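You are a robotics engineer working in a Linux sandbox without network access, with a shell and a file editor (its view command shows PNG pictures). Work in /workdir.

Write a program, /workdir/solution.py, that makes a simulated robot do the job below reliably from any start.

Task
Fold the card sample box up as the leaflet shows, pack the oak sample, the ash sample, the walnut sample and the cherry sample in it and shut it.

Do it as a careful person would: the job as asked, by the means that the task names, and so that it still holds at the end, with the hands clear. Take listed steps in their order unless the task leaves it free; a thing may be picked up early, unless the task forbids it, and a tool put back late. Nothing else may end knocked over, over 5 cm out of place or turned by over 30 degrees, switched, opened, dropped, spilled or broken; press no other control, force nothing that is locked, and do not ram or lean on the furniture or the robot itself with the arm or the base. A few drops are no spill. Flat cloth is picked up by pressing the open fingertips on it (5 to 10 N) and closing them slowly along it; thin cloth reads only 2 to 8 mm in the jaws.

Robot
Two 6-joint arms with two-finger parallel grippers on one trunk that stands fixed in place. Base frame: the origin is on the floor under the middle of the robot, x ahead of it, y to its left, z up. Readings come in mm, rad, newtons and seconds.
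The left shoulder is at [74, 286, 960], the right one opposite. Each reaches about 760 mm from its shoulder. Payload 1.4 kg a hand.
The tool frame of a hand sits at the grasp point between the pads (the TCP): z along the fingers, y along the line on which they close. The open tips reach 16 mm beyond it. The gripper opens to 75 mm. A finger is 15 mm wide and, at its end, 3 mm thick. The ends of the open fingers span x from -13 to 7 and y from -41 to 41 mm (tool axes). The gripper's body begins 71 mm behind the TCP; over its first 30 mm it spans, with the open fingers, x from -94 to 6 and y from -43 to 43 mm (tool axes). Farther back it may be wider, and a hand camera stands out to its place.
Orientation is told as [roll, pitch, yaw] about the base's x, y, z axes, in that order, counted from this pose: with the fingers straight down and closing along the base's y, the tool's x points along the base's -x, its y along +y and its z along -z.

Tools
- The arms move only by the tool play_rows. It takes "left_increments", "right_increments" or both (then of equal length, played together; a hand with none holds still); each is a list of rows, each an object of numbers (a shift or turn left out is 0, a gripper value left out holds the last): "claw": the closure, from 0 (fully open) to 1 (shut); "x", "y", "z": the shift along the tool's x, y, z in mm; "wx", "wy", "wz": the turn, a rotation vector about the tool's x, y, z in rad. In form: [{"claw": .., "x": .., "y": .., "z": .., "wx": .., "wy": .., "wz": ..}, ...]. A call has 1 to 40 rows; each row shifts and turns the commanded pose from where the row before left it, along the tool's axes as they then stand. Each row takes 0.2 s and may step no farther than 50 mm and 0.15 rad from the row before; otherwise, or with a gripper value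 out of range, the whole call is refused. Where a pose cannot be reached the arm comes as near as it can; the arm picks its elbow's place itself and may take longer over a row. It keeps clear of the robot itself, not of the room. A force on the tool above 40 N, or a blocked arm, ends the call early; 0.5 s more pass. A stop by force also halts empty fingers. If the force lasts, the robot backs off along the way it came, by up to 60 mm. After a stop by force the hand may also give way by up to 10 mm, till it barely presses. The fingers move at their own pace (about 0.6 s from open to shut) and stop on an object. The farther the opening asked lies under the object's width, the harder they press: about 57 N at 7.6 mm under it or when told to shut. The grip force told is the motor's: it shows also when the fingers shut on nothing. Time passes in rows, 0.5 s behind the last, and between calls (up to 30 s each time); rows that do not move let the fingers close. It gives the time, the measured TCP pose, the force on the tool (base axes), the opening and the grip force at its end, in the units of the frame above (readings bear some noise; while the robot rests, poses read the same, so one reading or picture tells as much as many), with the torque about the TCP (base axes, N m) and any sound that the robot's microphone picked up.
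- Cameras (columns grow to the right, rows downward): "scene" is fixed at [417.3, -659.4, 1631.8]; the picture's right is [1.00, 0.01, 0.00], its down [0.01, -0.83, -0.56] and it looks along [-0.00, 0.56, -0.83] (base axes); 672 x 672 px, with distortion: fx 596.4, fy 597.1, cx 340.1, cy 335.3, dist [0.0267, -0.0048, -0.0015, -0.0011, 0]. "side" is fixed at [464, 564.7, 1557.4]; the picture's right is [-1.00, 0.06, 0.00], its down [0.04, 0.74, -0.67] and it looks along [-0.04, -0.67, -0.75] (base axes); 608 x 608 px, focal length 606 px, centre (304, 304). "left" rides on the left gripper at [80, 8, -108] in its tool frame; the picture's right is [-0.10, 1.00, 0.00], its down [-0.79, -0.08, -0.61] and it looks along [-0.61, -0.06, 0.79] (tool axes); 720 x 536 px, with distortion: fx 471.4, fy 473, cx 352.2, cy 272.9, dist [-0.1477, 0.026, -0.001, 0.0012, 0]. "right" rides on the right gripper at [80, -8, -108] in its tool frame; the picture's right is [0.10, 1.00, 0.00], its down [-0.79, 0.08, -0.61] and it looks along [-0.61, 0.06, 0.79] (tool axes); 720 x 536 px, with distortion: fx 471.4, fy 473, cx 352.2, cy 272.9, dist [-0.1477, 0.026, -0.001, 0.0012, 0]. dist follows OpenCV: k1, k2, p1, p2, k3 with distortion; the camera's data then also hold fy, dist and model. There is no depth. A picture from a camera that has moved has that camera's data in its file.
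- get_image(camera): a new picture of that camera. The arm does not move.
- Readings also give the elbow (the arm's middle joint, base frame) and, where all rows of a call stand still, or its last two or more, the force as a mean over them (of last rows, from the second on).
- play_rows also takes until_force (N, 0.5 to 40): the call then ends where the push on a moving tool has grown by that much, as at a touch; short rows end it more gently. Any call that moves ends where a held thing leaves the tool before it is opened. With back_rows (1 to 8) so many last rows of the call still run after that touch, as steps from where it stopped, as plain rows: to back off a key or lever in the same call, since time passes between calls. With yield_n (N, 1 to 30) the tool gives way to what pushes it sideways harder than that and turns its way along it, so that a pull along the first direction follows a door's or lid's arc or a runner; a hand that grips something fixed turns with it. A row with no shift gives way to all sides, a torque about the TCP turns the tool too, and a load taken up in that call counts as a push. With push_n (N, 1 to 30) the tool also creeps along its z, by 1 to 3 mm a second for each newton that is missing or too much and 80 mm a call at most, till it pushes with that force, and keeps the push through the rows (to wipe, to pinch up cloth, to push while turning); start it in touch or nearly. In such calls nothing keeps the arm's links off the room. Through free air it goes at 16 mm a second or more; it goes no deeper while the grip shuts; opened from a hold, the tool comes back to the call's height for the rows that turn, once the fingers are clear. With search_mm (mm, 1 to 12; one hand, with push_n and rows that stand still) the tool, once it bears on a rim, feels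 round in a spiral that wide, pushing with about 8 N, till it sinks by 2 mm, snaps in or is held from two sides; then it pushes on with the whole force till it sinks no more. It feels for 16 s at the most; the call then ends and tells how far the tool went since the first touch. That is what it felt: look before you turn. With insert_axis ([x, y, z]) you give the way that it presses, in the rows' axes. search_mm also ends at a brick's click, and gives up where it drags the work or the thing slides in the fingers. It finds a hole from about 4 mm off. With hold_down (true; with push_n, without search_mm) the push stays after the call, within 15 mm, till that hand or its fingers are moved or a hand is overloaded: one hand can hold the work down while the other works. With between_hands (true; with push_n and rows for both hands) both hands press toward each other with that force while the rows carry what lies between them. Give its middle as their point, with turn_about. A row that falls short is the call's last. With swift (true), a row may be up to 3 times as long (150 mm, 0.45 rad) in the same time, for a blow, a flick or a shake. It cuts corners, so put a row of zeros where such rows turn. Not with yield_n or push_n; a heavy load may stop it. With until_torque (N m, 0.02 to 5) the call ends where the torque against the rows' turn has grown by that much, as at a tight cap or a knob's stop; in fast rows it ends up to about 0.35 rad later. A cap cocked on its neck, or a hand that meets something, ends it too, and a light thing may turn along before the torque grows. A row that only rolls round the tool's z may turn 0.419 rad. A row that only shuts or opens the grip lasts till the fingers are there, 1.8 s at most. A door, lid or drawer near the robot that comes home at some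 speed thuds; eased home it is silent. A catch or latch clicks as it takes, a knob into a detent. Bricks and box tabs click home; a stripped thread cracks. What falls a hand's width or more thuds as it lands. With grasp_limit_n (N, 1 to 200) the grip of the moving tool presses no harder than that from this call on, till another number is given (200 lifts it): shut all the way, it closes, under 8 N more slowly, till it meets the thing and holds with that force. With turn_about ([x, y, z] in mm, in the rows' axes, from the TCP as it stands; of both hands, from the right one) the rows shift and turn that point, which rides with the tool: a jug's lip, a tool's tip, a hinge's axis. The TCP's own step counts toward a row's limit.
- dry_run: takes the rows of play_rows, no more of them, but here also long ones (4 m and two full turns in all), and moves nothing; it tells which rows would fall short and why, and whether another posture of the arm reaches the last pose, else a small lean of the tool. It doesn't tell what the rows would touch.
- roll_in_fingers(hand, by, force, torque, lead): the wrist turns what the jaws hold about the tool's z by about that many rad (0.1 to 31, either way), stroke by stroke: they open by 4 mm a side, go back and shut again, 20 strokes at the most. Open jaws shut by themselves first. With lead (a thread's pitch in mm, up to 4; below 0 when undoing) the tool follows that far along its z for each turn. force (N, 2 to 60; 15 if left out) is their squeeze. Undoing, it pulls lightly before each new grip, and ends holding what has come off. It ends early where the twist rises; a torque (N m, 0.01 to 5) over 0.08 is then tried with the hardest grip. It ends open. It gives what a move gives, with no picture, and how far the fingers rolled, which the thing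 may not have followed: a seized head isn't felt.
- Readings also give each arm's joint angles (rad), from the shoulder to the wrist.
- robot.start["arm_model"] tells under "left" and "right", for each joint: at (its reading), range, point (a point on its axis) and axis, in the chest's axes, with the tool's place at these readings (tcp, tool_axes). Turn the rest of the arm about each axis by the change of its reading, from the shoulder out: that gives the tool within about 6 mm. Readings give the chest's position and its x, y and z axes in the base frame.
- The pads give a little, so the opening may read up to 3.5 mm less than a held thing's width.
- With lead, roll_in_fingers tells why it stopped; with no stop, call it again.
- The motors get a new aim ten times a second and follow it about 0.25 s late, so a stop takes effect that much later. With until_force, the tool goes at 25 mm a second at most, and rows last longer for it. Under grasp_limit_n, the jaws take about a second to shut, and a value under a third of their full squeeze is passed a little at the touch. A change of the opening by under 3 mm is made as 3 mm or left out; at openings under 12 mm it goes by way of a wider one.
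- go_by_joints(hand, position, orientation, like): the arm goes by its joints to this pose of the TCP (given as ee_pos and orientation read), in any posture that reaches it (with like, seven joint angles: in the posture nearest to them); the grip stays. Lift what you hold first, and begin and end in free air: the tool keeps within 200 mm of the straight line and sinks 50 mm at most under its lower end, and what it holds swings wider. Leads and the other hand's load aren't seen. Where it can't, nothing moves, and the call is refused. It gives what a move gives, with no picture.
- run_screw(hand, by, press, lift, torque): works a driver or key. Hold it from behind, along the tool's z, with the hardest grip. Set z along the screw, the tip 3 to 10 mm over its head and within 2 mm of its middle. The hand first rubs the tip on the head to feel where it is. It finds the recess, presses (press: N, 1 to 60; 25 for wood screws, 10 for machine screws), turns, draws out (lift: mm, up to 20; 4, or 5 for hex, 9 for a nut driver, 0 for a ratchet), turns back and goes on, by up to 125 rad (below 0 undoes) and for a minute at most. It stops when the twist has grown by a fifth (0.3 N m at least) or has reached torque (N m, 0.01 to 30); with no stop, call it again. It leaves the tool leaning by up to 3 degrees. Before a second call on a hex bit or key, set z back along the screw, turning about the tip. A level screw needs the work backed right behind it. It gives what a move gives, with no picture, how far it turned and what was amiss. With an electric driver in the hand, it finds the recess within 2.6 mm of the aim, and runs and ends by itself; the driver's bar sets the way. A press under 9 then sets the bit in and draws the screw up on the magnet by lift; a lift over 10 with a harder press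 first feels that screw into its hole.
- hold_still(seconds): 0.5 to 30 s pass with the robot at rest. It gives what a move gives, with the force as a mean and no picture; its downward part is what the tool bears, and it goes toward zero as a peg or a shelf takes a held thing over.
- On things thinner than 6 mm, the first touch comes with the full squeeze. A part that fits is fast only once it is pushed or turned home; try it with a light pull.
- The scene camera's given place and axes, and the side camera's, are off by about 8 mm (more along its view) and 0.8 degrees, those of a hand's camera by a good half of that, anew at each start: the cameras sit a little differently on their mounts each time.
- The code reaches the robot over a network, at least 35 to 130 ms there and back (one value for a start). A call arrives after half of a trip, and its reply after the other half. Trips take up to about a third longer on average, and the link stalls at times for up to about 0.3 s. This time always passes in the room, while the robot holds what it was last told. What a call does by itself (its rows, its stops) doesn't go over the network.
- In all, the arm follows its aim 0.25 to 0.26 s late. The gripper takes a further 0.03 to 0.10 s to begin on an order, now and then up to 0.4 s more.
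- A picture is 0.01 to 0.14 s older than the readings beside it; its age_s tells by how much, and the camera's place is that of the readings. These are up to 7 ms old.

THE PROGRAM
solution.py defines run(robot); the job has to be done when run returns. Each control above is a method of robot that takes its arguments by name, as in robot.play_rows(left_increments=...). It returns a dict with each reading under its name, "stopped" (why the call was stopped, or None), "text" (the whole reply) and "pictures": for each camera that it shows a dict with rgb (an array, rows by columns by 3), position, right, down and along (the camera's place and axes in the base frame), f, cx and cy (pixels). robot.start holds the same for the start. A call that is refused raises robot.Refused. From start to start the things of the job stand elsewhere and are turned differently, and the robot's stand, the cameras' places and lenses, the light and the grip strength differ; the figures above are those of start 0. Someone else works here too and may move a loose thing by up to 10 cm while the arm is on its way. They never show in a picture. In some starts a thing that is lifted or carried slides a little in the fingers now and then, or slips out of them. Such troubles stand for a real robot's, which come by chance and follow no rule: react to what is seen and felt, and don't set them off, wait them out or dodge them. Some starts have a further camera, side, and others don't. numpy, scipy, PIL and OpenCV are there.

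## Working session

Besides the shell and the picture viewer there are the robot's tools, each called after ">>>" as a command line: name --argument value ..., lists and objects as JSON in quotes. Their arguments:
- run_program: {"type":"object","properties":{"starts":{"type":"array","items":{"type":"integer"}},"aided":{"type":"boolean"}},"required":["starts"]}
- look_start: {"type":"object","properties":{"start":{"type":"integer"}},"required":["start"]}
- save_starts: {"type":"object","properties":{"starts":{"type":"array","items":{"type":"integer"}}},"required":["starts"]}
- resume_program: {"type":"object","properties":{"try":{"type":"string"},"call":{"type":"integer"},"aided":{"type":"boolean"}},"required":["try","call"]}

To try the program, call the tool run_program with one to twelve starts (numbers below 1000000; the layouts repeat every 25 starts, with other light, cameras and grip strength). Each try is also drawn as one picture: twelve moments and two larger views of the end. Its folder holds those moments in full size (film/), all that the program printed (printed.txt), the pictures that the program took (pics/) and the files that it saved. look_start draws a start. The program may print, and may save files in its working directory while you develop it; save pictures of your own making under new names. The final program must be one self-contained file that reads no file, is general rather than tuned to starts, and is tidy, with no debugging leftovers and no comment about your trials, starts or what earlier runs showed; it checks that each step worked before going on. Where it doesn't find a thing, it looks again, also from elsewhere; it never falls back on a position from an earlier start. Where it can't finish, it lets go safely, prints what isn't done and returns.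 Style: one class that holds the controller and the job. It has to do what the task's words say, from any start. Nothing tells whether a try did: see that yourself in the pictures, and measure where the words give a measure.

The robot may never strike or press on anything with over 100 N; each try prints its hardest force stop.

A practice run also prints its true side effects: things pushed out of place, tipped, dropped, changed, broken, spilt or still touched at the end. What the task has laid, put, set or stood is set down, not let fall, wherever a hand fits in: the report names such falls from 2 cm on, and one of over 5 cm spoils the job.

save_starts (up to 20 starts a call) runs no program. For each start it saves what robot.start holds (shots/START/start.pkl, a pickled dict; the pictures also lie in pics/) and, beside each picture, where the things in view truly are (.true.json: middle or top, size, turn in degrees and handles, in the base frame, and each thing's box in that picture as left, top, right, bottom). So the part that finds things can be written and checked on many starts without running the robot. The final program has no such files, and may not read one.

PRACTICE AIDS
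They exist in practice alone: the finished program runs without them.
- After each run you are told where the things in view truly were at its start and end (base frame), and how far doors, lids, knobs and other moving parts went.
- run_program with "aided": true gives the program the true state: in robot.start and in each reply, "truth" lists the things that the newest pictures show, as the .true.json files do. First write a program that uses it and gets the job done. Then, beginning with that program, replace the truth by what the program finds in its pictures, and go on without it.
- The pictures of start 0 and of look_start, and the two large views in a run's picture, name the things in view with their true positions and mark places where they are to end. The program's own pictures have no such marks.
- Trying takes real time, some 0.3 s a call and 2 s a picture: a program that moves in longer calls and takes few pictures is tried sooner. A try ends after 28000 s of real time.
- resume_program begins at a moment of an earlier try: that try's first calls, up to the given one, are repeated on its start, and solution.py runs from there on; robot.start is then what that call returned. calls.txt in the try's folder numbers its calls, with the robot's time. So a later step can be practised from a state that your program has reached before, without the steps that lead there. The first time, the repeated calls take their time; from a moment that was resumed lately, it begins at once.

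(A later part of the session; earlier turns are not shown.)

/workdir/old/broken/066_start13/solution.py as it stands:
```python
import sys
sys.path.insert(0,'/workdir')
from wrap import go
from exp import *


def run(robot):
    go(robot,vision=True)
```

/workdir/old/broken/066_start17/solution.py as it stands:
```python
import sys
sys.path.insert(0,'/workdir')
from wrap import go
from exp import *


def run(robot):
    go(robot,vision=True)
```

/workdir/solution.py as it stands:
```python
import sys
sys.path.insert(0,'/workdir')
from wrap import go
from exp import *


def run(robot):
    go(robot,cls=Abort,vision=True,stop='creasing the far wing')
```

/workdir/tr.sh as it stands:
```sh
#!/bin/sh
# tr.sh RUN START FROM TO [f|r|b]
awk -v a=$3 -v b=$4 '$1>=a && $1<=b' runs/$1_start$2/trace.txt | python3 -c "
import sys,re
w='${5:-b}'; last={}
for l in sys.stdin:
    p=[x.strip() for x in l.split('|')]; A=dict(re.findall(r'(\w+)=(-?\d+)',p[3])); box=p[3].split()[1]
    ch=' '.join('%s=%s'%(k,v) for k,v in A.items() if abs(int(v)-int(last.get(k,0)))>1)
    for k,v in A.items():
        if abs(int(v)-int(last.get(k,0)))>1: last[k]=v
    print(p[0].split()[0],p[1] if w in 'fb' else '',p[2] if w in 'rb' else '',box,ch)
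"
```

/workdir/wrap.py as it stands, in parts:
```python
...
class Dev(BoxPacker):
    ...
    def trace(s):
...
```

>>> run_program --starts '[719,216,229,518,522]' --aided true

```text
start 719: the program ran to its end; ended at 1474 s after 896 calls; force stops 0; side effects: none; picture: runs/100_start719/film.png
truly, at the start (base frame, mm): card sample box middle [355.0, -59.0, 741.0], turned -26.0 degrees; oak sample middle [487.0, -287.0, 748.0], turned -78.0 degrees; card sample box inside top [355.0, -57.0, 743.0], turned -26.0 degrees; ash sample middle [403.0, -425.0, 748.0], turned 176.0 degrees; walnut sample middle [336.0, 339.0, 748.0], turned -70.0 degrees; cherry sample middle [584.0, 232.0, 748.0], turned 18.0 degrees; card sample box left back ear middle [296.0, 82.0, 741.0], turned to 0.0 degrees (shut 90.0, open 0.0); card sample box left lid wing middle [349.0, 166.0, 741.0], turned to 0.0 degrees (shut 90.0, open 0.0); card sample box back wall middle [400.0, 31.0, 741.0], turned to -0.0 degrees (shut 90.0, open 0.0); card sample box left side middle [251.0, -7.0, 741.0], turned to 0.0 degrees (shut 90.0, open 0.0); card sample box lid middle [442.0, 117.0, 741.0], turned to 0.0 degrees (shut 90.0, open 0.0); card sample box wall top middle [298.0, -174.0, 741.0], turned to -0.0 degrees (shut 90.0, open 0.0); card sample box front wall middle [310.0, -149.0, 741.0], turned to -0.0 degrees (shut 90.0, open 0.0); card sample box inner wall middle [286.0, -198.0, 741.0], turned to 0.0 degrees (shut 90.0, open 0.0); card sample box left front ear middle [206.0, -99.0, 741.0], turned to -0.0 degrees (shut 90.0, open 0.0); card sample box right front ear middle [412.0, -202.0, 741.0], turned to -0.0 degrees (shut 90.0, open 0.0)
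truly, at the end (base frame, mm): card sample box middle [398.0, -115.0, 742.0], turned 5.0 degrees; oak sample middle [494.0, -373.0, 748.0], turned -100.0 degrees; card sample box inside top [398.0, -114.0, 743.0], turned 5.0 degrees; ash sample middle [403.0, -425.0, 748.0], turned 176.0 degrees; walnut sample middle [336.0, 339.0, 748.0], turned -70.0 degrees; cherry sample middle [584.0, 232.0, 748.0], turned 18.0 degrees; card sample box wall top middle [404.0, -189.0, 790.0], turned to 89.0 degrees (shut 90.0, open 0.0); card sample box lid flap middle [374.0, 171.0, 742.0], turned to 0.1 degrees (shut 90.0, open 0.0); card sample box front wall middle [404.0, -192.0, 766.0], turned to 89.4 degrees (shut 90.0, open 0.0); card sample box left front ear middle [341.0, -194.0, 766.0], turned to 89.6 degrees (shut 90.0, open 0.0); card sample box inner wall middle [403.0, -185.0, 766.0], turned to 90.2 degrees (shut 90.0, open 0.0); card sample box lid middle [382.0, 80.0, 741.0], turned to -0.0 degrees (shut 90.0, open 0.0); card sample box left lid wing middle [277.0, 75.0, 747.0], turned to 16.0 degrees (shut 90.0, open 0.0); card sample box right lid wing middle [486.0, 92.0, 742.0], turned to 0.0 degrees (shut 90.0, open 0.0); card sample box left side middle [306.0, -123.0, 766.0], turned to 89.3 degrees (shut 90.0, open 0.0); card sample box right side middle [489.0, -108.0, 766.0], turned to 89.3 degrees (shut 90.0, open 0.0)
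truly, parts that move: card sample box left back ear turns from 90 (shut) to 0 (open) degrees: 0 at the start, -46.9 to 163.1 on the way, 89 at the end; card sample box left lid wing turns from 90 (shut) to 0 (open) degrees: 0 at the start, 0 to 42.1 on the way, 16 at the end; card sample box back wall turns from 90 (shut) to 0 (open) degrees: -0 at the start, -0 to 0.6 on the way, 0 at the end; card sample box left side turns from 90 (shut) to 0 (open) degrees: 0 at the start, 0 to 152.1 on the way, 89.3 at the end; card sample box lid turns from 90 (shut) to 0 (open) degrees: 0 at the start, 0 to 0 on the way, -0 at the end; card sample box wall top turns from 90 (shut) to 0 (open) degrees: -0 at the start, -17.4 to 89.9 on the way, 89 at the end; card sample box front wall turns from 90 (shut) to 0 (open) degrees: -0 at the start, -0.1 to 91 on the way, 89.4 at the end; card sample box inner wall turns from 90 (shut) to 0 (open) degrees: 0 at the start, 0 to 127.5 on the way, 90.2 at the end
looking for the samples

start 216: the program ran to its end; ended at 1438 s after 902 calls; force stops 0; side effects: none; picture: runs/100_start216/film.png
truly, at the start (base frame, mm): card sample box middle [461.0, -120.0, 741.0], turned 138.0 degrees; oak sample middle [391.0, -466.0, 748.0], turned 53.0 degrees; card sample box inside top [460.0, -121.0, 743.0], turned 138.0 degrees; ash sample middle [557.0, -433.0, 748.0], turned -152.0 degrees; walnut sample middle [355.0, 116.0, 748.0], turned 178.0 degrees; cherry sample middle [472.0, 186.0, 748.0], turned -127.0 degrees; card sample box lid middle [329.0, -265.0, 741.0], turned to -0.0 degrees (shut 90.0, open 0.0); card sample box left lid wing middle [405.0, -338.0, 741.0], turned to 0.0 degrees (shut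 90.0, open 0.0); card sample box lid flap middle [267.0, -332.0, 741.0], turned to 0.0 degrees (shut 90.0, open 0.0); card sample box back wall middle [393.0, -194.0, 741.0], turned to -0.0 degrees (shut 90.0, open 0.0); card sample box right lid wing middle [249.0, -196.0, 741.0], turned to 0.0 degrees (shut 90.0, open 0.0); card sample box left back ear middle [479.0, -272.0, 741.0], turned to 0.0 degrees (shut 90.0, open 0.0); card sample box right side middle [375.0, -42.0, 741.0], turned to 0.0 degrees (shut 90.0, open 0.0); card sample box right back ear middle [308.0, -116.0, 741.0], turned to 0.0 degrees (shut 90.0, open 0.0); card sample box right front ear middle [444.0, 34.0, 741.0], turned to -0.0 degrees (shut 90.0, open 0.0); card sample box left side middle [546.0, -198.0, 741.0], turned to 0.0 degrees (shut 90.0, open 0.0)
truly, at the end (base frame, mm): card sample box middle [395.0, 112.0, 742.0], turned 174.0 degrees; oak sample middle [391.0, -466.0, 748.0], turned 53.0 degrees; card sample box inside top [395.0, 111.0, 743.0], turned 174.0 degrees; ash sample middle [557.0, -433.0, 748.0], turned -152.0 degrees; cherry sample middle [417.0, 389.0, 748.0], turned -75.0 degrees; card sample box wall top middle [403.0, 185.0, 790.0], turned to 88.7 degrees (shut 90.0, open 0.0); card sample box lid flap middle [364.0, -173.0, 742.0], turned to 0.0 degrees (shut 90.0, open 0.0); card sample box front wall middle [403.0, 189.0, 766.0], turned to 89.4 degrees (shut 90.0, open 0.0); card sample box right front ear middle [341.0, 192.0, 766.0], turned to 89.6 degrees (shut 90.0, open 0.0); card sample box inner wall middle [403.0, 181.0, 766.0], turned to 90.4 degrees (shut 90.0, open 0.0); card sample box lid middle [374.0, -83.0, 741.0], turned to -0.0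 degrees (shut 90.0, open 0.0); card sample box left front ear middle [465.0, 178.0, 766.0], turned to 89.6 degrees (shut 90.0, open 0.0); card sample box right lid wing middle [270.0, -75.0, 747.0], turned to 17.1 degrees (shut 90.0, open 0.0); card sample box left lid wing middle [478.0, -97.0, 742.0], turned to 0.0 degrees (shut 90.0, open 0.0); card sample box right side middle [304.0, 122.0, 766.0], turned to 89.3 degrees (shut 90.0, open 0.0); card sample box left side middle [486.0, 102.0, 766.0], turned to 89.3 degrees (shut 90.0, open 0.0)
truly, parts that move: card sample box lid turns from 90 (shut) to 0 (open) degrees: -0 at the start, -0.1 to -0 on the way, -0 at the end; card sample box left lid wing turns from 90 (shut) to 0 (open) degrees: 0 at the start, 0 to 0 on the way, 0 at the end; card sample box lid flap turns from 90 (shut) to 0 (open) degrees: 0 at the start, 0 to 0.1 on the way, 0 at the end; card sample box back wall turns from 90 (shut) to 0 (open) degrees: -0 at the start, -0 to 1.8 on the way, -0 at the end; card sample box right lid wing turns from 90 (shut) to 0 (open) degrees: 0 at the start, 0 to 42.6 on the way, 17.1 at the end; card sample box left back ear turns from 90 (shut) to 0 (open) degrees: 0 at the start, -18.6 to 155.8 on the way, 81.7 at the end; card sample box right side turns from 90 (shut) to 0 (open) degrees: 0 at the start, 0 to 148 on the way, 89.3 at the end; card sample box right back ear turns from 90 (shut) to 0 (open) degrees: 0 at the start, -31.6 to 163 on the way, 89.9 at the end
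looking for the samples

start 229: the program ran to its end; ended at 1496 s after 909 calls; force stops 1, the hardest at 61 N; side effects: none; picture: runs/100_start229/film.png
truly, at the start (base frame, mm): card sample box middle [487.0, 102.0, 741.0], turned 168.0 degrees; oak sample middle [598.0, -271.0, 748.0], turned 45.0 degrees; card sample box inside top [486.0, 100.0, 743.0], turned 168.0 degrees; ash sample middle [300.0, -210.0, 748.0], turned 28.0 degrees; walnut sample middle [392.0, 334.0, 748.0], turned 158.0 degrees; cherry sample middle [515.0, 566.0, 748.0], turned -171.0 degrees; card sample box right lid wing middle [342.0, -71.0, 741.0], turned to 0.0 degrees (shut 90.0, open 0.0); card sample box right back ear middle [353.0, 28.0, 741.0], turned to 0.0 degrees (shut 90.0, open 0.0); card sample box right front ear middle [395.0, 226.0, 741.0], turned to -0.0 degrees (shut 90.0, open 0.0); card sample box lid middle [445.0, -90.0, 741.0], turned to 0.0 degrees (shut 90.0, open 0.0); card sample box right side middle [373.0, 126.0, 741.0], turned to 0.0 degrees (shut 90.0, open 0.0); card sample box back wall middle [465.0, 3.0, 741.0], turned to -0.0 degrees (shut 90.0, open 0.0); card sample box lid flap middle [426.0, -179.0, 741.0], turned to 0.0 degrees (shut 90.0, open 0.0); card sample box front wall middle [508.0, 200.0, 741.0], turned to -0.0 degrees (shut 90.0, open 0.0); card sample box wall top middle [514.0, 227.0, 741.0], turned to -0.0 degrees (shut 90.0, open 0.0); card sample box inner wall middle [519.0, 253.0, 741.0], turned to 0.0 degrees (shut 90.0, open 0.0)
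truly, at the end (base frame, mm): card sample box middle [399.0, 105.0, 742.0], turned 174.0 degrees; oak sample middle [598.0, -271.0, 748.0], turned 45.0 degrees; card sample box inside top [399.0, 104.0, 743.0], turned 174.0 degrees; ash sample middle [423.0, -390.0, 748.0], turned -15.0 degrees; walnut sample middle [421.0, 389.0, 748.0], turned -165.0 degrees; cherry sample middle [515.0, 566.0, 748.0], turned -171.0 degrees; card sample box wall top middle [407.0, 178.0, 790.0], turned to 88.9 degrees (shut 90.0, open 0.0); card sample box lid flap middle [367.0, -180.0, 742.0], turned to 0.0 degrees (shut 90.0, open 0.0); card sample box front wall middle [407.0, 182.0, 766.0], turned to 89.4 degrees (shut 90.0, open 0.0); card sample box right front ear middle [345.0, 185.0, 766.0], turned to 89.6 degrees (shut 90.0, open 0.0); card sample box inner wall middle [407.0, 175.0, 766.0], turned to 90.3 degrees (shut 90.0, open 0.0); card sample box lid middle [377.0, -90.0, 742.0], turned to -0.0 degrees (shut 90.0, open 0.0); card sample box left front ear middle [469.0, 171.0, 766.0], turned to 89.6 degrees (shut 90.0, open 0.0); card sample box right lid wing middle [273.0, -81.0, 747.0], turned to 16.3 degrees (shut 90.0, open 0.0); card sample box left lid wing middle [482.0, -104.0, 742.0], turned to 0.5 degrees (shut 90.0, open 0.0); card sample box right side middle [308.0, 115.0, 766.0], turned to 89.3 degrees (shut 90.0, open 0.0)
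truly, parts that move: card sample box right lid wing turns from 90 (shut) to 0 (open) degrees: 0 at the start, 0 to 41.7 on the way, 16.3 at the end; card sample box right back ear turns from 90 (shut) to 0 (open) degrees: 0 at the start, -56.8 to 161.9 on the way, 88 at the end; card sample box right front ear turns from 90 (shut) to 0 (open) degrees: -0 at the start, -56.8 to 162.2 on the way, 89.6 at the end; card sample box lid turns from 90 (shut) to 0 (open) degrees: 0 at the start, 0 to 0 on the way, -0 at the end; card sample box right side turns from 90 (shut) to 0 (open) degrees: 0 at the start, 0 to 155.1 on the way, 89.3 at the end; card sample box back wall turns from 90 (shut) to 0 (open) degrees: -0 at the start, -0.1 to 1 on the way, 0 at the end; card sample box lid flap turns from 90 (shut) to 0 (open) degrees: 0 at the start, 0 to 0.1 on the way, 0 at the end; card sample box front wall turns from 90 (shut) to 0 (open) degrees: -0 at the start, -0.1 to 91.1 on the way, 89.4 at the end
looking for the samples

start 518: the program ran to its end; ended at 1237 s after 754 calls; force stops 0; side effects: none; picture: runs/100_start518/film.png
truly, at the start (base frame, mm): card sample box middle [508.0, 30.0, 741.0], turned 168.0 degrees; oak sample middle [356.0, -604.0, 748.0], turned -120.0 degrees; card sample box inside top [508.0, 28.0, 743.0], turned 168.0 degrees; ash sample middle [402.0, -481.0, 748.0], turned 2.0 degrees; walnut sample middle [313.0, -42.0, 748.0], turned -169.0 degrees; cherry sample middle [676.0, 231.0, 748.0], turned 70.0 degrees; card sample box lid flap middle [448.0, -251.0, 741.0], turned to 0.0 degrees (shut 90.0, open 0.0); card sample box right lid wing middle [364.0, -143.0, 741.0], turned to 0.0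 degrees (shut 90.0, open 0.0); card sample box lid middle [467.0, -162.0, 741.0], turned to 0.0 degrees (shut 90.0, open 0.0); card sample box left lid wing middle [570.0, -187.0, 741.0], turned to 0.0 degrees (shut 90.0, open 0.0); card sample box right front ear middle [416.0, 154.0, 741.0], turned to -0.0 degrees (shut 90.0, open 0.0); card sample box right back ear middle [374.0, -44.0, 741.0], turned to 0.0 degrees (shut 90.0, open 0.0); card sample box back wall middle [487.0, -69.0, 741.0], turned to -0.0 degrees (shut 90.0, open 0.0); card sample box inner wall middle [540.0, 182.0, 741.0], turned to 0.0 degrees (shut 90.0, open 0.0); card sample box left back ear middle [600.0, -92.0, 741.0], turned to 0.0 degrees (shut 90.0, open 0.0); card sample box wall top middle [535.0, 155.0, 741.0], turned to -0.0 degrees (shut 90.0, open 0.0)
truly, at the end (base frame, mm): card sample box middle [397.0, 113.0, 742.0], turned 176.0 degrees; oak sample middle [356.0, -604.0, 748.0], turned -120.0 degrees; card sample box inside top [397.0, 111.0, 743.0], turned 176.0 degrees; ash sample middle [402.0, -481.0, 748.0], turned 2.0 degrees; walnut sample middle [421.0, 389.0, 748.0], turned -76.0 degrees; cherry sample middle [676.0, 231.0, 748.0], turned 70.0 degrees; card sample box wall top middle [402.0, 186.0, 790.0], turned to 88.4 degrees (shut 90.0, open 0.0); card sample box lid flap middle [378.0, -174.0, 741.0], turned to 0.0 degrees (shut 90.0, open 0.0); card sample box front wall middle [402.0, 190.0, 766.0], turned to 89.4 degrees (shut 90.0, open 0.0); card sample box inner wall middle [401.0, 183.0, 766.0], turned to 90.7 degrees (shut 90.0, open 0.0); card sample box right front ear middle [339.0, 190.0, 766.0], turned to 89.6 degrees (shut 90.0, open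 0.0); card sample box lid middle [384.0, -83.0, 742.0], turned to -0.0 degrees (shut 90.0, open 0.0); card sample box right lid wing middle [279.0, -79.0, 746.0], turned to 15.8 degrees (shut 90.0, open 0.0); card sample box left lid wing middle [489.0, -93.0, 742.0], turned to 0.0 degrees (shut 90.0, open 0.0); card sample box right side middle [305.0, 119.0, 766.0], turned to 89.3 degrees (shut 90.0, open 0.0); card sample box left side middle [488.0, 107.0, 766.0], turned to 89.3 degrees (shut 90.0, open 0.0)
truly, parts that move: card sample box lid flap turns from 90 (shut) to 0 (open) degrees: 0 at the start, 0 to 0.1 on the way, 0 at the end; card sample box right lid wing turns from 90 (shut) to 0 (open) degrees: 0 at the start, 0 to 40.8 on the way, 15.8 at the end; card sample box lid turns from 90 (shut) to 0 (open) degrees: 0 at the start, 0 to 0 on the way, -0 at the end; card sample box left lid wing turns from 90 (shut) to 0 (open) degrees: 0 at the start, 0 to 0 on the way, 0 at the end; card sample box right front ear turns from 90 (shut) to 0 (open) degrees: -0 at the start, -29.9 to 162.6 on the way, 89.6 at the end; card sample box right back ear turns from 90 (shut) to 0 (open) degrees: 0 at the start, -29.9 to 159 on the way, 88 at the end; card sample box back wall turns from 90 (shut) to 0 (open) degrees: -0 at the start, -0 to 0.9 on the way, 0 at the end; card sample box inner wall turns from 90 (shut) to 0 (open) degrees: 0 at the start, 0 to 127.6 on the way, 90.7 at the end
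looking for the samples

start 522: the program ran to its end; ended at 1350 s after 827 calls; force stops 1, the hardest at 78 N; side effects: none; picture: runs/100_start522/film.png
truly, at the start (base frame, mm): card sample box middle [378.0, 69.0, 741.0], turned 11.0 degrees; oak sample middle [288.0, -363.0, 748.0], turned -58.0 degrees; card sample box inside top [378.0, 70.0, 743.0], turned 11.0 degrees; ash sample middle [508.0, -248.0, 748.0], turned -108.0 degrees; walnut sample middle [304.0, 491.0, 748.0], turned -126.0 degrees; cherry sample middle [536.0, 406.0, 748.0], turned -101.0 degrees; card sample box lid flap middle [321.0, 350.0, 741.0], turned to 0.0 degrees (shut 90.0, open 0.0); card sample box lid middle [339.0, 261.0, 741.0], turned to 0.0 degrees (shut 90.0, open 0.0); card sample box right lid wing middle [442.0, 285.0, 741.0], turned to 0.0 degrees (shut 90.0, open 0.0); card sample box left lid wing middle [235.0, 243.0, 741.0], turned to 0.0 degrees (shut 90.0, open 0.0); card sample box inner wall middle [409.0, -83.0, 741.0], turned to 0.0 degrees (shut 90.0, open 0.0)
truly, at the end (base frame, mm): card sample box middle [391.0, -111.0, 741.0], turned 3.0 degrees; oak sample middle [288.0, -363.0, 748.0], turned -58.0 degrees; card sample box inside top [391.0, -110.0, 743.0], turned 3.0 degrees; ash sample middle [421.0, -389.0, 748.0], turned -104.0 degrees; walnut sample middle [304.0, 491.0, 748.0], turned -126.0 degrees; cherry sample middle [536.0, 406.0, 748.0], turned -101.0 degrees; card sample box wall top middle [395.0, -185.0, 790.0], turned to 88.4 degrees (shut 90.0, open 0.0); card sample box lid flap middle [375.0, 176.0, 741.0], turned to 0.0 degrees (shut 90.0, open 0.0); card sample box front wall middle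 [395.0, -188.0, 766.0], turned to 89.4 degrees (shut 90.0, open 0.0); card sample box inner wall middle [395.0, -181.0, 766.0], turned to 90.7 degrees (shut 90.0, open 0.0); card sample box left front ear middle [332.0, -188.0, 766.0], turned to 89.6 degrees (shut 90.0, open 0.0); card sample box right front ear middle [457.0, -181.0, 766.0], turned to 89.6 degrees (shut 90.0, open 0.0); card sample box lid middle [380.0, 85.0, 742.0], turned to -0.0 degrees (shut 90.0, open 0.0); card sample box left lid wing middle [276.0, 82.0, 747.0], turned to 16.7 degrees (shut 90.0, open 0.0); card sample box right lid wing middle [485.0, 94.0, 742.0], turned to 0.3 degrees (shut 90.0, open 0.0); card sample box left side middle [299.0, -116.0, 766.0], turned to 89.3 degrees (shut 90.0, open 0.0)
truly, parts that move: card sample box lid flap turns from 90 (shut) to 0 (open) degrees: 0 at the start, 0 to 0.1 on the way, 0 at the end; card sample box lid turns from 90 (shut) to 0 (open) degrees: 0 at the start, 0 to 0 on the way, -0 at the end; card sample box right lid wing turns from 90 (shut) to 0 (open) degrees: 0 at the start, 0 to 0.3 on the way, 0.3 at the end; card sample box left lid wing turns from 90 (shut) to 0 (open) degrees: 0 at the start, 0 to 42 on the way, 16.7 at the end; card sample box inner wall turns from 90 (shut) to 0 (open) degrees: 0 at the start, 0 to 127.8 on the way, 90.7 at the end; card sample box back wall turns from 90 (shut) to 0 (open) degrees: -0 at the start, -0 to 1.3 on the way, 0 at the end; card sample box left back ear turns from 90 (shut) to 0 (open) degrees: 0 at the start, -30.9 to 159.4 on the way, 88.5 at the end; card sample box right back ear turns from 90 (shut) to 0 (open) degrees: 0 at the start, -17.2 to 154.1 on the way, 81.1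 at the end
looking for the samples
```

```bash
cd /workdir && cp final_095.py solution.py; grep -E "raise_front>|lock_front>|right_side>|Stopped|Not fin|Trace|Error|^stop" runs/100_*/log.txt | cut -c10-200
```

```text
start216/log.txt:664 right_side> [6,0,-2] fs=83 | 
start216/log.txt:693 right_side> [6,-1,-3] ns=84 | 
start216/log.txt:737 raise_front> [6,-1,-3] fw=50 iw=59 | wt+8 iw-9
start216/log.txt:Stopped while rolling the inner wall in: forced abort
start216/log.txt:794 lock_front> [7,-2,-4] fw=52 wt=37 iw=76 | wt+9 iw-9
start216/log.txt:Stopped while rolling the inner wall in: the tabs have not dropped into their slots
start216/log.txt:846 lock_front> [6,-3,-3] wt=4 ffe=91 | wt+24 iw-26
start216/log.txt:902 lock_front> [6,-3,-3] fw=89 wt=89 iw=90 fs=89 ns=89 | wt-7 iw-5 ffe-5
start216/log.txt:stop
start229/log.txt:683 right_side> [8,0,-4] fs=83 | 
start229/log.txt:710 right_side> [8,0,-4] ns=89 | 
start229/log.txt:753 raise_front> [7,0,-4] fw=48 iw=59 | wt+10 iw-11
start229/log.txt:Stopped while rolling the inner wall in: forced abort
start229/log.txt:806 lock_front> [9,1,-5] fw=52 wt=35 iw=77 | wt+10 iw-8
start229/log.txt:Stopped while rolling the inner wall in: stopped in row 2 (left hand): the force on the tool passed its limit at 61 N (the readings are from after the stop); the commanded po
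start229/log.txt:855 lock_front> [8,-9,-3] wt=8 | wt+20 iw-23
start229/log.txt:909 lock_front> [8,-9,-3] fw=89 wt=89 iw=90 fs=89 | iw-8
start229/log.txt:stop
start518/log.txt:623 right_side> [8,0,0] fs=83 | 
start518/log.txt:652 right_side> [8,0,-1] ns=84 | 
start518/log.txt:698 raise_front> [8,1,-1] fw=49 iw=60 | wt+9 iw-9
start518/log.txt:754 lock_front> [7,-2,-1] fw=89 wt=88 iw=91 fs=89 ffe=90 ns=89 nfe=90 | wt-8 iw-6
start518/log.txt:stop
start522/log.txt:575 right_side> [1,4,1] fs=83 | 
start522/log.txt:604 right_side> [1,4,1] ns=84 | 
start522/log.txt:648 raise_front> [1,5,1] fw=48 iw=59 | wt+8 iw-8
start522/log.txt:Stopped while rolling the inner wall in: forced abort
start522/log.txt:705 lock_front> [2,6,2] fw=52 wt=36 iw=76 | iw-6
start522/log.txt:Stopped while rolling the inner wall in: stopped in row 6 (right hand): the force on the tool passed its limit at 78 N (the readings are from after the stop); the commanded p
start522/log.txt:752 lock_front> [12,18,2] wt=5 | wt+20 iw-20
start522/log.txt:827 lock_front> [1,4,0] fw=89 wt=88 iw=91 fs=89 ns=89 | wt-8 iw-6
start522/log.txt:stop
start719/log.txt:658 right_side> [7,0,2] fs=83 | 
start719/log.txt:687 right_side> [7,-1,2] ns=86 | 
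start719/log.txt:730 raise_front> [8,-2,1] fw=50 iw=57 | wt+11 iw-11
start719/log.txt:Stopped while rolling the inner wall in: forced abort
start719/log.txt:787 lock_front> [8,-1,2] wt=36 iw=76 | wt+9 iw-9
start719/log.txt:Stopped while rolling the inner wall in: the tabs have not dropped into their slots
start719/log.txt:840 lock_front> [8,0,2] wt=5 | wt+25 iw-26
start719/log.txt:896 lock_front> [8,-1,2] fw=89 wt=89 iw=90 fs=89 ffe=90 ns=89 | wt-7 ffe-5
start719/log.txt:stop
```

```bash
cd /workdir; ./tr.sh 100 522 706 745 f | cut -c1-130; echo; ./tr.sh 100 229 828 846 f | cut -c1-130; echo; ./tr.sh 100 719 790 832 f | cut -c1-130
```

```text
706 p[-23,-180,180] e[1,0,0] F[0,0,-1] w[0,0,0] g75/0  [-1,-1,0] fw=52 iw=76 fs=83 ffe=87 fbe=81 ns=84 nfe=87 nbe=89
707 p[-23,-180,180] e[1,0,0] F[0,0,-1] w[0,0,0] g75/0  [-1,-1,0] 
708 p[-23,-180,180] e[1,0,0] F[0,0,-1] w[0,0,0] g75/0  [-1,-1,0] 
709 p[-68,-89,98] e[0,0,-1] F[0,1,0] w[0,0,0] g46/0  [-1,-1,0] wt=36
710 p[-68,-89,58] e[0,0,-1] F[0,0,0] w[0,0,0] g46/0  [-1,-1,0] 
711 p[-68,-80,59] e[-1,0,-4] F[0,2,-3] w[0,1,-2] g43/0  [-1,-1,0] fw=55
712 p[-68,-71,60] e[-1,0,-3] F[0,1,-1] w[0,0,-2] g43/0  [-1,-1,0] fw=53
713 p[-68,-59,60] e[0,-4,-3] F[0,3,-4] w[0,-1,-1] g40/0  [-1,-1,0] fw=59 nfe=89
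714 p[-68,-48,57] e[-1,-6,-2] F[0,4,-4] w[0,0,-1] g43/0  [-1,-1,0] fw=67 nfe=99
715 p[-68,-45,53] e[-1,-5,-1] F[0,3,-5] w[0,0,-2] g43/2  [-1,-1,0] fw=72 fs=86 ns=86 nfe=104
716 p[-68,-44,49] e[-1,-3,1] F[1,3,-5] w[0,1,-2] g41/4  [-1,-1,0] fw=77 fs=89 ns=88 nfe=110
717 p[-68,-45,45] e[-1,-1,3] F[1,3,-6] w[0,2,-3] g39/5  [-1,-1,0] fw=82 wt=34 iw=78 fs=92 nfe=108
718 p[-68,-45,42] e[-2,-1,6] F[1,4,-10] w[1,2,-4] g38/11  [-1,-1,0] wt=30 iw=82 ns=84 nfe=89
719 p[-68,-47,38] e[-2,1,9] F[0,5,-16] w[1,3,-7] g37/13  [-1,-1,0] fw=84 wt=25 iw=86
720 p[-68,-48,37] e[-2,2,11] F[0,4,-17] w[1,1,-8] g36/22  [-1,-1,0] fw=86 wt=14 iw=98
721 p[-68,-49,35] e[-2,3,12] F[0,2,-18] w[0,0,-8] g36/21  [-1,-1,0] 
722 p[-68,-51,34] e[-2,5,14] F[0,1,-19] w[0,-1,-8] g33/27  [-1,-1,0] fw=89 wt=-12 iw=120
723 p[-68,-52,32] e[-1,6,15] F[0,0,-20] w[0,-2,-8] g33/28  [-1,-1,0] 
724 p[-68,-55,31] e[-2,6,16] F[-1,0,-20] w[0,-1,-8] g32/34  [0,-1,0] wt=-17 iw=124 ffe=120
725 p[-68,-58,31] e[-1,6,16] F[-1,-1,-19] w[0,-1,-8] g32/34  [0,-1,0] wt=-12 iw=120
726 p[-68,-61,30] e[-2,6,16] F[-2,-1,-18] w[0,-1,-7] g32/34  [0,-1,0] wt=-10
727 p[-68,-64,30] e[-2,7,16] F[-2,-1,-16] w[0,0,-7] g32/34  [0,0,0] iw=117
728 p[-68,-67,30] e[-1,7,17] F[-3,-1,-15] w[0,0,-6] g32/34  [0,0,0] fw=91 wt=-7 nfe=93
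729 p[-68,-67,29] e[-1,6,18] F[-2,-1,-13] w[-1,0,-6] g32/30  [0,0,0] iw=115 nfe=96
730 p[-68,-67,29] e[-1,6,19] F[-3,-1,-14] w[-1,0,-6] g31/28  [0,0,0] wt=-5
731 p[-68,-67,28] e[-1,6,20] F[-3,-1,-12] w[-1,0,-6] g31/26  [0,0,0] 
732 p[-68,-67,27] e[-1,6,21] F[-4,-1,-12] w[-1,0,-6] g30/24  [0,0,0] 
733 p[-68,-67,27] e[-1,5,22] F[-5,-1,-13] w[-2,-1,-6] g30/23  [0,0,0] iw=113
734 p[-68,-67,26] e[-1,5,23] F[-5,-1,-13] w[-2,-1,-6] g30/21  [-1,0,0] 
735 p[-68,-67,26] e[-1,5,23] F[-8,-2,-16] w[-2,0,-6] g30/20  [-1,0,0] ffe=118
736 p[-68,-67,26] e[-1,5,23] F[-8,-2,-16] w[-2,-1,-6] g29/20  [-1,0,0] wt=-3
737 p[-68,-67,26] e[-1,5,23] F[-8,-2,-16] w[-2,-1,-6] g29/19  [-1,-1,0] 
738 p[-68,-71,30] e[-2,3,24] F[-5,-1,-9] w[0,0,0] g19/21  [-1,0,0] nfe=94
739 p[-68,-74,30] e[-5,-3,29] F[-4,0,-9] w[0,0,0] g6/6  [-1,0,0] fw=85 wt=14 iw=103 fs=86 ffe=93 nfe=89
740 p[56,-72,55] e[-8,0,14] F[0,1,-35] w[0,0,-24] g14/4  [-3,-1,0] fw=90 wt=35 iw=125 fs=88 ffe=90 ns=88
741 p[56,-72,55] e[-6,0,13] F[0,1,-35] w[0,0,-24] g14/4  [-1,0,-1] 
742 p[56,-72,55] e[-5,-1,8] F[0,0,0] w[0,0,-24] g14/4  [-1,0,-1] 
743 p[-48,-72,131] e[0,2,0] F[0,0,0] w[0,0,0] g28/0  [10,11,0] fw=52 wt=5 iw=76 fs=83 ffe=88 ns=84
744 p[-48,-72,131] e[0,1,0] F[0,0,1] w[0,0,0] g28/0  [10,11,0] 
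745 p[-48,-72,131] e[0,1,0] F[0,0,1] w[0,0,0] g28/0  [10,11,0] 

828 p[-68,-64,30] e[-1,7,15] F[-2,0,-16] w[0,0,-7] g34/46  [-1,0,0] fw=89 wt=-9 iw=119 fs=92 ffe=117 fbe=84 ns=89 nfe=90 nbe=88
829 p[-68,-67,30] e[-1,7,15] F[-3,0,-15] w[0,0,-6] g33/45  [-1,0,0] 
830 p[-68,-67,29] e[-1,6,17] F[-3,0,-15] w[-1,0,-6] g32/28  [-1,0,0] fw=91 wt=-7 iw=117 nfe=92
831 p[-68,-67,29] e[-1,6,18] F[-3,-1,-13] w[-1,0,-6] g32/28  [-1,0,0] nfe=95
832 p[-68,-67,28] e[-1,6,19] F[-3,-1,-13] w[-1,0,-6] g32/27  [-1,0,0] wt=-5 iw=115 nfe=99
833 p[-68,-67,27] e[-1,6,20] F[-5,-1,-14] w[-1,0,-6] g32/25  [-1,0,0] nfe=103
834 p[-68,-67,27] e[-1,6,21] F[-5,-1,-13] w[-2,0,-6] g31/24  [-1,0,0] 
835 p[-68,-67,26] e[-1,5,22] F[-6,-1,-14] w[-2,0,-6] g31/24  [-1,0,0] nfe=106
836 p[-68,-67,26] e[0,6,22] F[-8,-1,-17] w[-2,0,-6] g31/23  [-1,0,0] 
837 p[-68,-67,26] e[0,5,22] F[-8,-1,-17] w[-2,0,-6] g31/21  [-1,-1,0] 
838 p[-68,-67,26] e[-1,6,22] F[-8,-1,-16] w[-2,0,-6] g31/21  [-1,-1,0] 
839 p[-68,-71,30] e[-2,4,24] F[-4,-1,-8] w[0,0,0] g19/15  [-1,0,0] wt=-2 iw=113 ffe=115 nfe=100
840 p[-68,-74,30] e[-4,-5,29] F[-4,1,-9] w[0,0,0] g7/8  [-2,0,0] fw=82 wt=18 iw=104 fs=89 ffe=94 nfe=89
841 p[56,-72,55] e[-8,-6,20] F[1,1,-38] w[0,0,-24] g14/6  [-2,0,0] fw=78 wt=23 ffe=89
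842 p[56,-74,55] e[-8,-5,19] F[1,0,-38] w[0,0,-24] g12/32  [-2,0,0] fw=80 wt=12 iw=115
843 p[56,-71,55] e[-20,-3,14] F[1,0,-37] w[0,0,-24] g16/4  [-8,0,2] fw=86 wt=18 iw=121
844 p[56,-71,55] e[-18,-2,9] F[0,0,1] w[0,0,-24] g16/3  [-6,1,2] 
845 p[-89,-69,50] e[0,-1,1] F[0,0,0] w[0,0,0] g16/4  [-6,1,2] 
846 p[-59,-71,140] e[-1,0,0] F[1,0,1] w[0,0,0] g30/0  [-1,9,2] fw=52 wt=8 iw=77 fs=83

790 p[-31,-173,180] e[-1,0,1] F[0,0,-1] w[0,0,0] g75/0  [-1,-1,0] fw=52 iw=76 fs=83 ffe=86 fbe=81 ns=86 nfe=89 nbe=89
791 p[-68,-90,97] e[-1,0,-1] F[0,0,0] w[0,0,0] g47/0  [-1,-1,0] wt=36
792 p[-68,-90,57] e[0,0,-1] F[0,1,0] w[0,0,0] g47/0  [-1,-1,0] 
793 p[-68,-80,58] e[-2,1,-3] F[0,1,-2] w[0,1,-2] g44/0  [-1,-1,0] fw=56
794 p[-68,-71,59] e[-1,0,-1] F[0,1,-2] w[0,0,-2] g41/0  [-1,-1,0] fw=54
795 p[-68,-66,59] e[-1,-1,-1] F[0,2,-3] w[0,0,-2] g41/0  [-1,-1,0] fw=56
796 p[-68,-60,59] e[0,-2,-2] F[0,2,-3] w[0,0,-2] g41/0  [-1,-1,0] fw=61
797 p[-68,-48,57] e[0,-5,-3] F[1,3,-4] w[0,0,-2] g41/0  [-1,-1,0] fw=70 fs=85
798 p[-68,-44,53] e[0,-5,0] F[0,2,-4] w[0,0,-2] g41/2  [-1,-1,0] fw=74 fs=87
799 p[-68,-44,49] e[0,-3,1] F[0,2,-6] w[0,1,-2] g41/2  [-1,-1,0] fw=78 fs=89
800 p[-68,-44,45] e[-1,-2,3] F[1,3,-8] w[0,1,-3] g39/2  [-1,-1,0] fw=81 iw=78 fs=92
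801 p[-68,-45,41] e[-1,-2,5] F[1,4,-11] w[1,1,-4] g39/1  [-1,-1,0] 
802 p[-68,-47,38] e[-1,0,8] F[1,4,-16] w[1,2,-7] g37/12  [-1,-1,0] fw=83 wt=25 iw=89
803 p[-68,-48,36] e[-1,1,10] F[1,3,-18] w[1,1,-8] g36/21  [-1,-1,0] fw=85 wt=17 iw=96
804 p[-68,-49,35] e[-1,2,11] F[1,2,-18] w[1,0,-8] g36/20  [-1,-1,0] 
805 p[-68,-50,33] e[-1,5,12] F[0,0,-19] w[0,-1,-8] g34/27  [-1,-1,0] fw=89 wt=-7 iw=117
806 p[-68,-52,32] e[-1,6,14] F[1,-1,-19] w[0,-2,-8] g34/25  [-1,-1,0] 
807 p[-68,-55,31] e[-1,6,14] F[0,-1,-19] w[0,-2,-8] g32/52  [-1,-1,0] fw=91 wt=-17 iw=126 ffe=117 nfe=91
808 p[-68,-58,31] e[-1,7,14] F[0,-1,-17] w[0,-1,-8] g32/32  [-1,-1,0] wt=-13 iw=123
809 p[-68,-61,30] e[-1,7,14] F[-1,-2,-16] w[0,-1,-7] g32/32  [-1,-1,0] wt=-11 iw=121 nfe=97
810 p[-68,-64,30] e[-1,7,15] F[-1,-2,-16] w[0,-1,-7] g32/32  [-1,-1,0] wt=-9 iw=119
811 p[-68,-67,30] e[-1,7,15] F[-1,-2,-14] w[0,0,-6] g32/33  [-1,-1,0] wt=-6 iw=117 nfe=99
812 p[-68,-67,29] e[-1,6,16] F[-2,-1,-13] w[0,-1,-6] g31/26  [-1,-1,0] 
813 p[-68,-67,29] e[-1,6,17] F[-2,-1,-13] w[-1,-1,-6] g31/26  [-1,-1,0] wt=-4 iw=115
814 p[-68,-67,28] e[0,6,19] F[-3,-2,-13] w[-1,-1,-6] g31/26  [-1,-1,0] 
815 p[-68,-67,27] e[0,6,20] F[-4,-1,-13] w[-1,-1,-6] g31/25  [-1,-1,0] 
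816 p[-68,-67,27] e[0,6,21] F[-4,-2,-12] w[-2,-1,-6] g31/24  [-1,-1,0] ffe=115
817 p[-68,-67,26] e[0,5,21] F[-5,-1,-12] w[-2,-1,-6] g30/24  [-1,-1,0] 
818 p[-68,-67,26] e[0,5,21] F[-7,-2,-16] w[-2,-1,-6] g30/24  [-1,-1,0] 
819 p[-68,-67,26] e[0,6,21] F[-7,-2,-16] w[-2,-1,-6] g30/23  [-1,-1,0] 
820 p[-68,-67,26] e[0,6,21] F[-7,-2,-16] w[-2,-1,-6] g30/22  [-1,-1,0] 
821 p[-68,-71,30] e[-1,8,18] F[-3,-2,-6] w[0,0,0] g26/53  [-1,-1,0] iw=118
822 p[-68,-74,30] e[-1,10,18] F[-3,-3,-6] w[0,0,0] g26/51  [-1,-1,0] wt=-6 ffe=113
823 p[56,-72,55] e[-4,5,15] F[1,-1,-36] w[0,0,-24] g25/48  [-2,-1,0] nfe=97
824 p[-68,-74,30] e[-2,10,18] F[-2,-3,-6] w[0,0,0] g25/45  [-2,-1,0] iw=120
825 p[56,-71,55] e[-4,4,15] F[1,-1,-37] w[0,0,-24] g24/44  [-2,-1,-1] ffe=111
826 p[-68,-74,30] e[-3,10,18] F[-2,-3,-6] w[0,0,0] g23/53  [-2,-1,-1] 
827 p[56,-72,55] e[-5,4,15] F[1,-1,-36] w[0,0,-24] g23/53  [-2,-1,-1] 
828 p[-68,-74,30] e[-3,9,18] F[-3,-2,-7] w[0,0,0] g22/54  [-3,-1,-1] iw=122 ffe=109
829 p[-68,-74,30] e[-3,9,19] F[-3,-2,-7] w[0,0,0] g22/53  [-3,-1,-1] 
830 p[-68,-74,30] e[-2,9,20] F[-1,0,-2] w[0,0,0] g21/53  [-3,-1,-1] wt=-8 iw=124 nfe=95
831 p[-45,-70,143] e[-1,0,-1] F[0,0,1] w[0,0,0] g34/0  [-2,0,0] fw=52 wt=5 iw=76 fs=83 nfe=89
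832 p[-45,-70,143] e[-1,0,-1] F[0,0,1] w[0,0,0] g34/0  [-2,0,0] ffe=86
```

```bash
cd /workdir && cat > r9.py <<'E'
import glob,re,numpy as np
O=[]
for f in sorted(glob.glob('runs/0[6-9]*/trace.txt')+glob.glob('runs/1*/trace.txt')):
    if int(f[5:8])<64: continue
    R=[]
    for l in open(f):
        if ' lock_front ' not in l: continue
        p=l.split('|'); m=re.match(r' p(\[.*?\]) e(\[.*?\]) F(\[.*?\]) w(\[.*?\]) g(\d+)/(-?\d+)',p[1]); P,e,F,w=(eval(x) for x in m.groups()[:4])
        A=dict(re.findall(r'(\w+)=(-?\d+)',p[3])); R.append((int(l.split()[0]),P,e,int(m.group(5)),int(m.group(6)),int(A.get('wt',0))))
    for k,r in enumerate(R):
        if r[1]==[-68,-71,30] and R[k-1][1]==[-68,-67,26]:
            q=R[k-1]; h=[x for x in R[max(0,k-30):k] if x[1]==[-68,-67,30]][-1]
            O.append((q[4],'%s g%d/%d z%d wt%d (mid g%d/%d z%d)'%(f[5:-10].replace('_start',':'),q[3],q[4],q[2][2],q[5],h[3],h[4],h[2][2])))
O.sort(); print(len(O)); print('\n'.join(o for _,o in O[-16:]))
print('mid max', sorted(int(re.search(r'mid g\d+/(\d+)',o).group(1)) for _,o in O)[-10:], 'z', sorted(int(re.search(r' z(\d+)',o).group(1)) for _,o in O)[-10:], 'gap', sorted(int(re.search(r' g(\d+)',o).group(1)) for _,o in O)[-10:])
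E
python3 r9.py; ./tr.sh 100 216 822 838 f | cut -c1-130; echo; ./tr.sh 100 719 843 868 f | cut -c1-130
```

```text
822 p[-68,-67,27] e[0,7,21] F[-5,-2,-12] w[-2,-1,-6] g32/45  [-1,0,0] fw=91 wt=-8 iw=119 fs=92 ffe=116 fbe=82 ns=84 nfe=94 nbe=90
823 p[-68,-67,26] e[0,7,22] F[-6,-2,-13] w[-2,-1,-6] g32/34  [-1,0,0] 
824 p[-68,-67,26] e[0,7,22] F[-8,-3,-16] w[-2,-1,-5] g32/34  [-1,0,0] 
825 p[-68,-67,26] e[0,7,22] F[-8,-3,-16] w[-2,-1,-5] g32/33  [-1,0,0] 
826 p[-68,-67,26] e[0,7,22] F[-8,-3,-16] w[-2,-1,-5] g32/33  [-1,0,0] 
827 p[-68,-71,30] e[-1,10,17] F[-3,-3,-6] w[0,0,0] g31/46  [-1,-1,0] ffe=114
828 p[-68,-74,30] e[-1,12,17] F[-3,-3,-6] w[0,0,0] g29/56  [-1,-1,0] 
829 p[56,-72,55] e[-5,7,17] F[0,-2,-36] w[0,0,-24] g28/56  [-1,-1,0] iw=121
830 p[-68,-74,30] e[-2,12,18] F[-3,-3,-6] w[0,0,0] g28/56  [-2,-1,1] ffe=112
831 p[56,-71,55] e[-6,5,15] F[0,-2,-37] w[0,0,-24] g27/56  [-2,-1,1] 
832 p[-68,-74,30] e[-3,12,18] F[-3,-3,-6] w[0,0,0] g26/56  [-2,-1,1] iw=123 ffe=110
833 p[56,-72,55] e[-7,5,16] F[0,-2,-35] w[0,0,-24] g26/56  [-2,-1,1] 
834 p[-68,-74,30] e[-3,11,18] F[-4,-3,-7] w[0,0,0] g25/56  [-3,-1,1] 
835 p[-68,-74,30] e[-3,10,18] F[-1,0,-2] w[0,0,0] g24/55  [-3,-1,1] wt=-10 iw=125 ffe=108
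836 p[-71,-64,48] e[0,0,0] F[-1,0,-2] w[0,0,0] g23/56  [-3,-1,1] 
837 p[-45,-69,141] e[0,0,-2] F[0,0,1] w[0,0,0] g38/0  [-2,0,1] fw=52 wt=4 iw=77 fs=83 ffe=91 nfe=89
838 p[-45,-69,141] e[0,0,-2] F[0,0,1] w[0,0,0] g38/0  [-2,0,1] 

843 p[-30,-174,180] e[0,-2,0] F[0,0,-1] w[0,0,0] g74/0  [-1,-1,0] fw=52 iw=76 fs=83 ffe=86 fbe=81 ns=86 nfe=89 nbe=89
844 p[-68,-102,106] e[1,0,0] F[0,1,-1] w[0,0,0] g45/0  [-1,-1,0] wt=5
845 p[-68,-102,66] e[0,0,0] F[0,1,-1] w[0,0,0] g45/0  [-1,-1,0] 
846 p[-68,-97,68] e[-1,2,-1] F[0,1,-1] w[0,0,0] g42/0  [-1,-1,0] 
847 p[-68,-91,69] e[0,2,0] F[0,1,-1] w[0,0,0] g42/0  [-1,-1,0] fw=54
848 p[-68,-81,70] e[0,-1,0] F[0,2,-2] w[0,0,0] g42/0  [-1,-1,0] fw=60
849 p[-68,-71,69] e[0,0,0] F[0,2,-2] w[0,0,-1] g42/0  [-1,-1,0] fw=67 iw=79
850 p[-68,-63,66] e[0,0,-3] F[0,1,-1] w[0,0,-2] g42/0  [-1,-1,0] fw=72 wt=9 iw=86
851 p[-68,-54,62] e[-1,-2,-2] F[0,2,-3] w[0,-1,-1] g42/0  [-1,-1,0] wt=11 iw=89
852 p[-68,-47,57] e[-1,-3,-4] F[0,1,-3] w[0,-1,-2] g42/0  [-1,-1,0] fw=77 wt=14 iw=95 ffe=89
853 p[-68,-46,55] e[-1,-4,-2] F[0,1,-3] w[0,-1,-1] g40/1  [-1,-1,0] 
854 p[-68,-46,52] e[-1,-3,0] F[0,1,-3] w[0,-1,-1] g40/0  [-1,-1,0] fw=79 iw=97
855 p[-68,-46,49] e[-1,-2,0] F[1,1,-3] w[0,0,-1] g40/0  [-1,-1,0] fw=81 ffe=91
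856 p[-68,-46,47] e[-1,-2,0] F[1,1,-3] w[1,0,-1] g40/0  [-1,-1,0] iw=101 fs=85
857 p[-68,-46,44] e[0,-4,0] F[1,0,-1] w[1,0,-2] g35/0  [-1,-1,0] fw=84 wt=16 iw=107 ffe=89
858 p[-68,-47,42] e[2,-2,2] F[1,1,-3] w[1,0,-2] g36/1  [-1,-1,0] iw=105
859 p[-68,-48,39] e[2,-2,1] F[0,1,-3] w[0,0,-2] g30/1  [-1,-1,0] fw=86 wt=18 iw=110
860 p[-68,-50,37] e[2,-1,1] F[0,1,-4] w[0,1,-3] g30/1  [-2,-1,0] iw=112
861 p[-68,-52,35] e[2,-1,0] F[0,1,-4] w[0,1,-3] g26/1  [-2,-1,0] fw=88 wt=22 iw=116
862 p[-68,-53,33] e[1,0,0] F[0,0,-3] w[0,0,-3] g26/1  [-2,-1,0] iw=118
863 p[-68,-56,32] e[1,1,-1] F[0,0,0] w[0,1,-2] g26/2  [-2,-1,0] 
864 p[-68,-59,31] e[0,2,0] F[0,1,0] w[0,1,-1] g26/2  [-2,-1,0] 
865 p[-68,-61,31] e[0,2,0] F[0,1,1] w[0,2,0] g26/2  [-2,-1,0] fw=90 iw=120
866 p[-68,-64,30] e[0,2,0] F[0,2,1] w[0,2,0] g26/2  [-2,-1,0] 
867 p[-68,-67,30] e[1,3,1] F[0,2,1] w[0,3,1] g26/2  [-2,-1,0] ffe=91
868 p[-68,-67,29] e[1,2,2] F[0,2,0] w[0,2,0] g26/2  [-2,-1,0] Traceback (most recent call last):
  File "/workdir/r9.py", line 12, in <module>
    q=R[k-1]; h=[x for x in R[max(0,k-30):k] if x[1]==[-68,-67,30]][-1]
                ~~~~~~~~~~~~~~~~~~~~~~~~~~~~~~~~~~~~~~~~~~~~~~~~~~~^^^^
IndexError: list index out of range
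```

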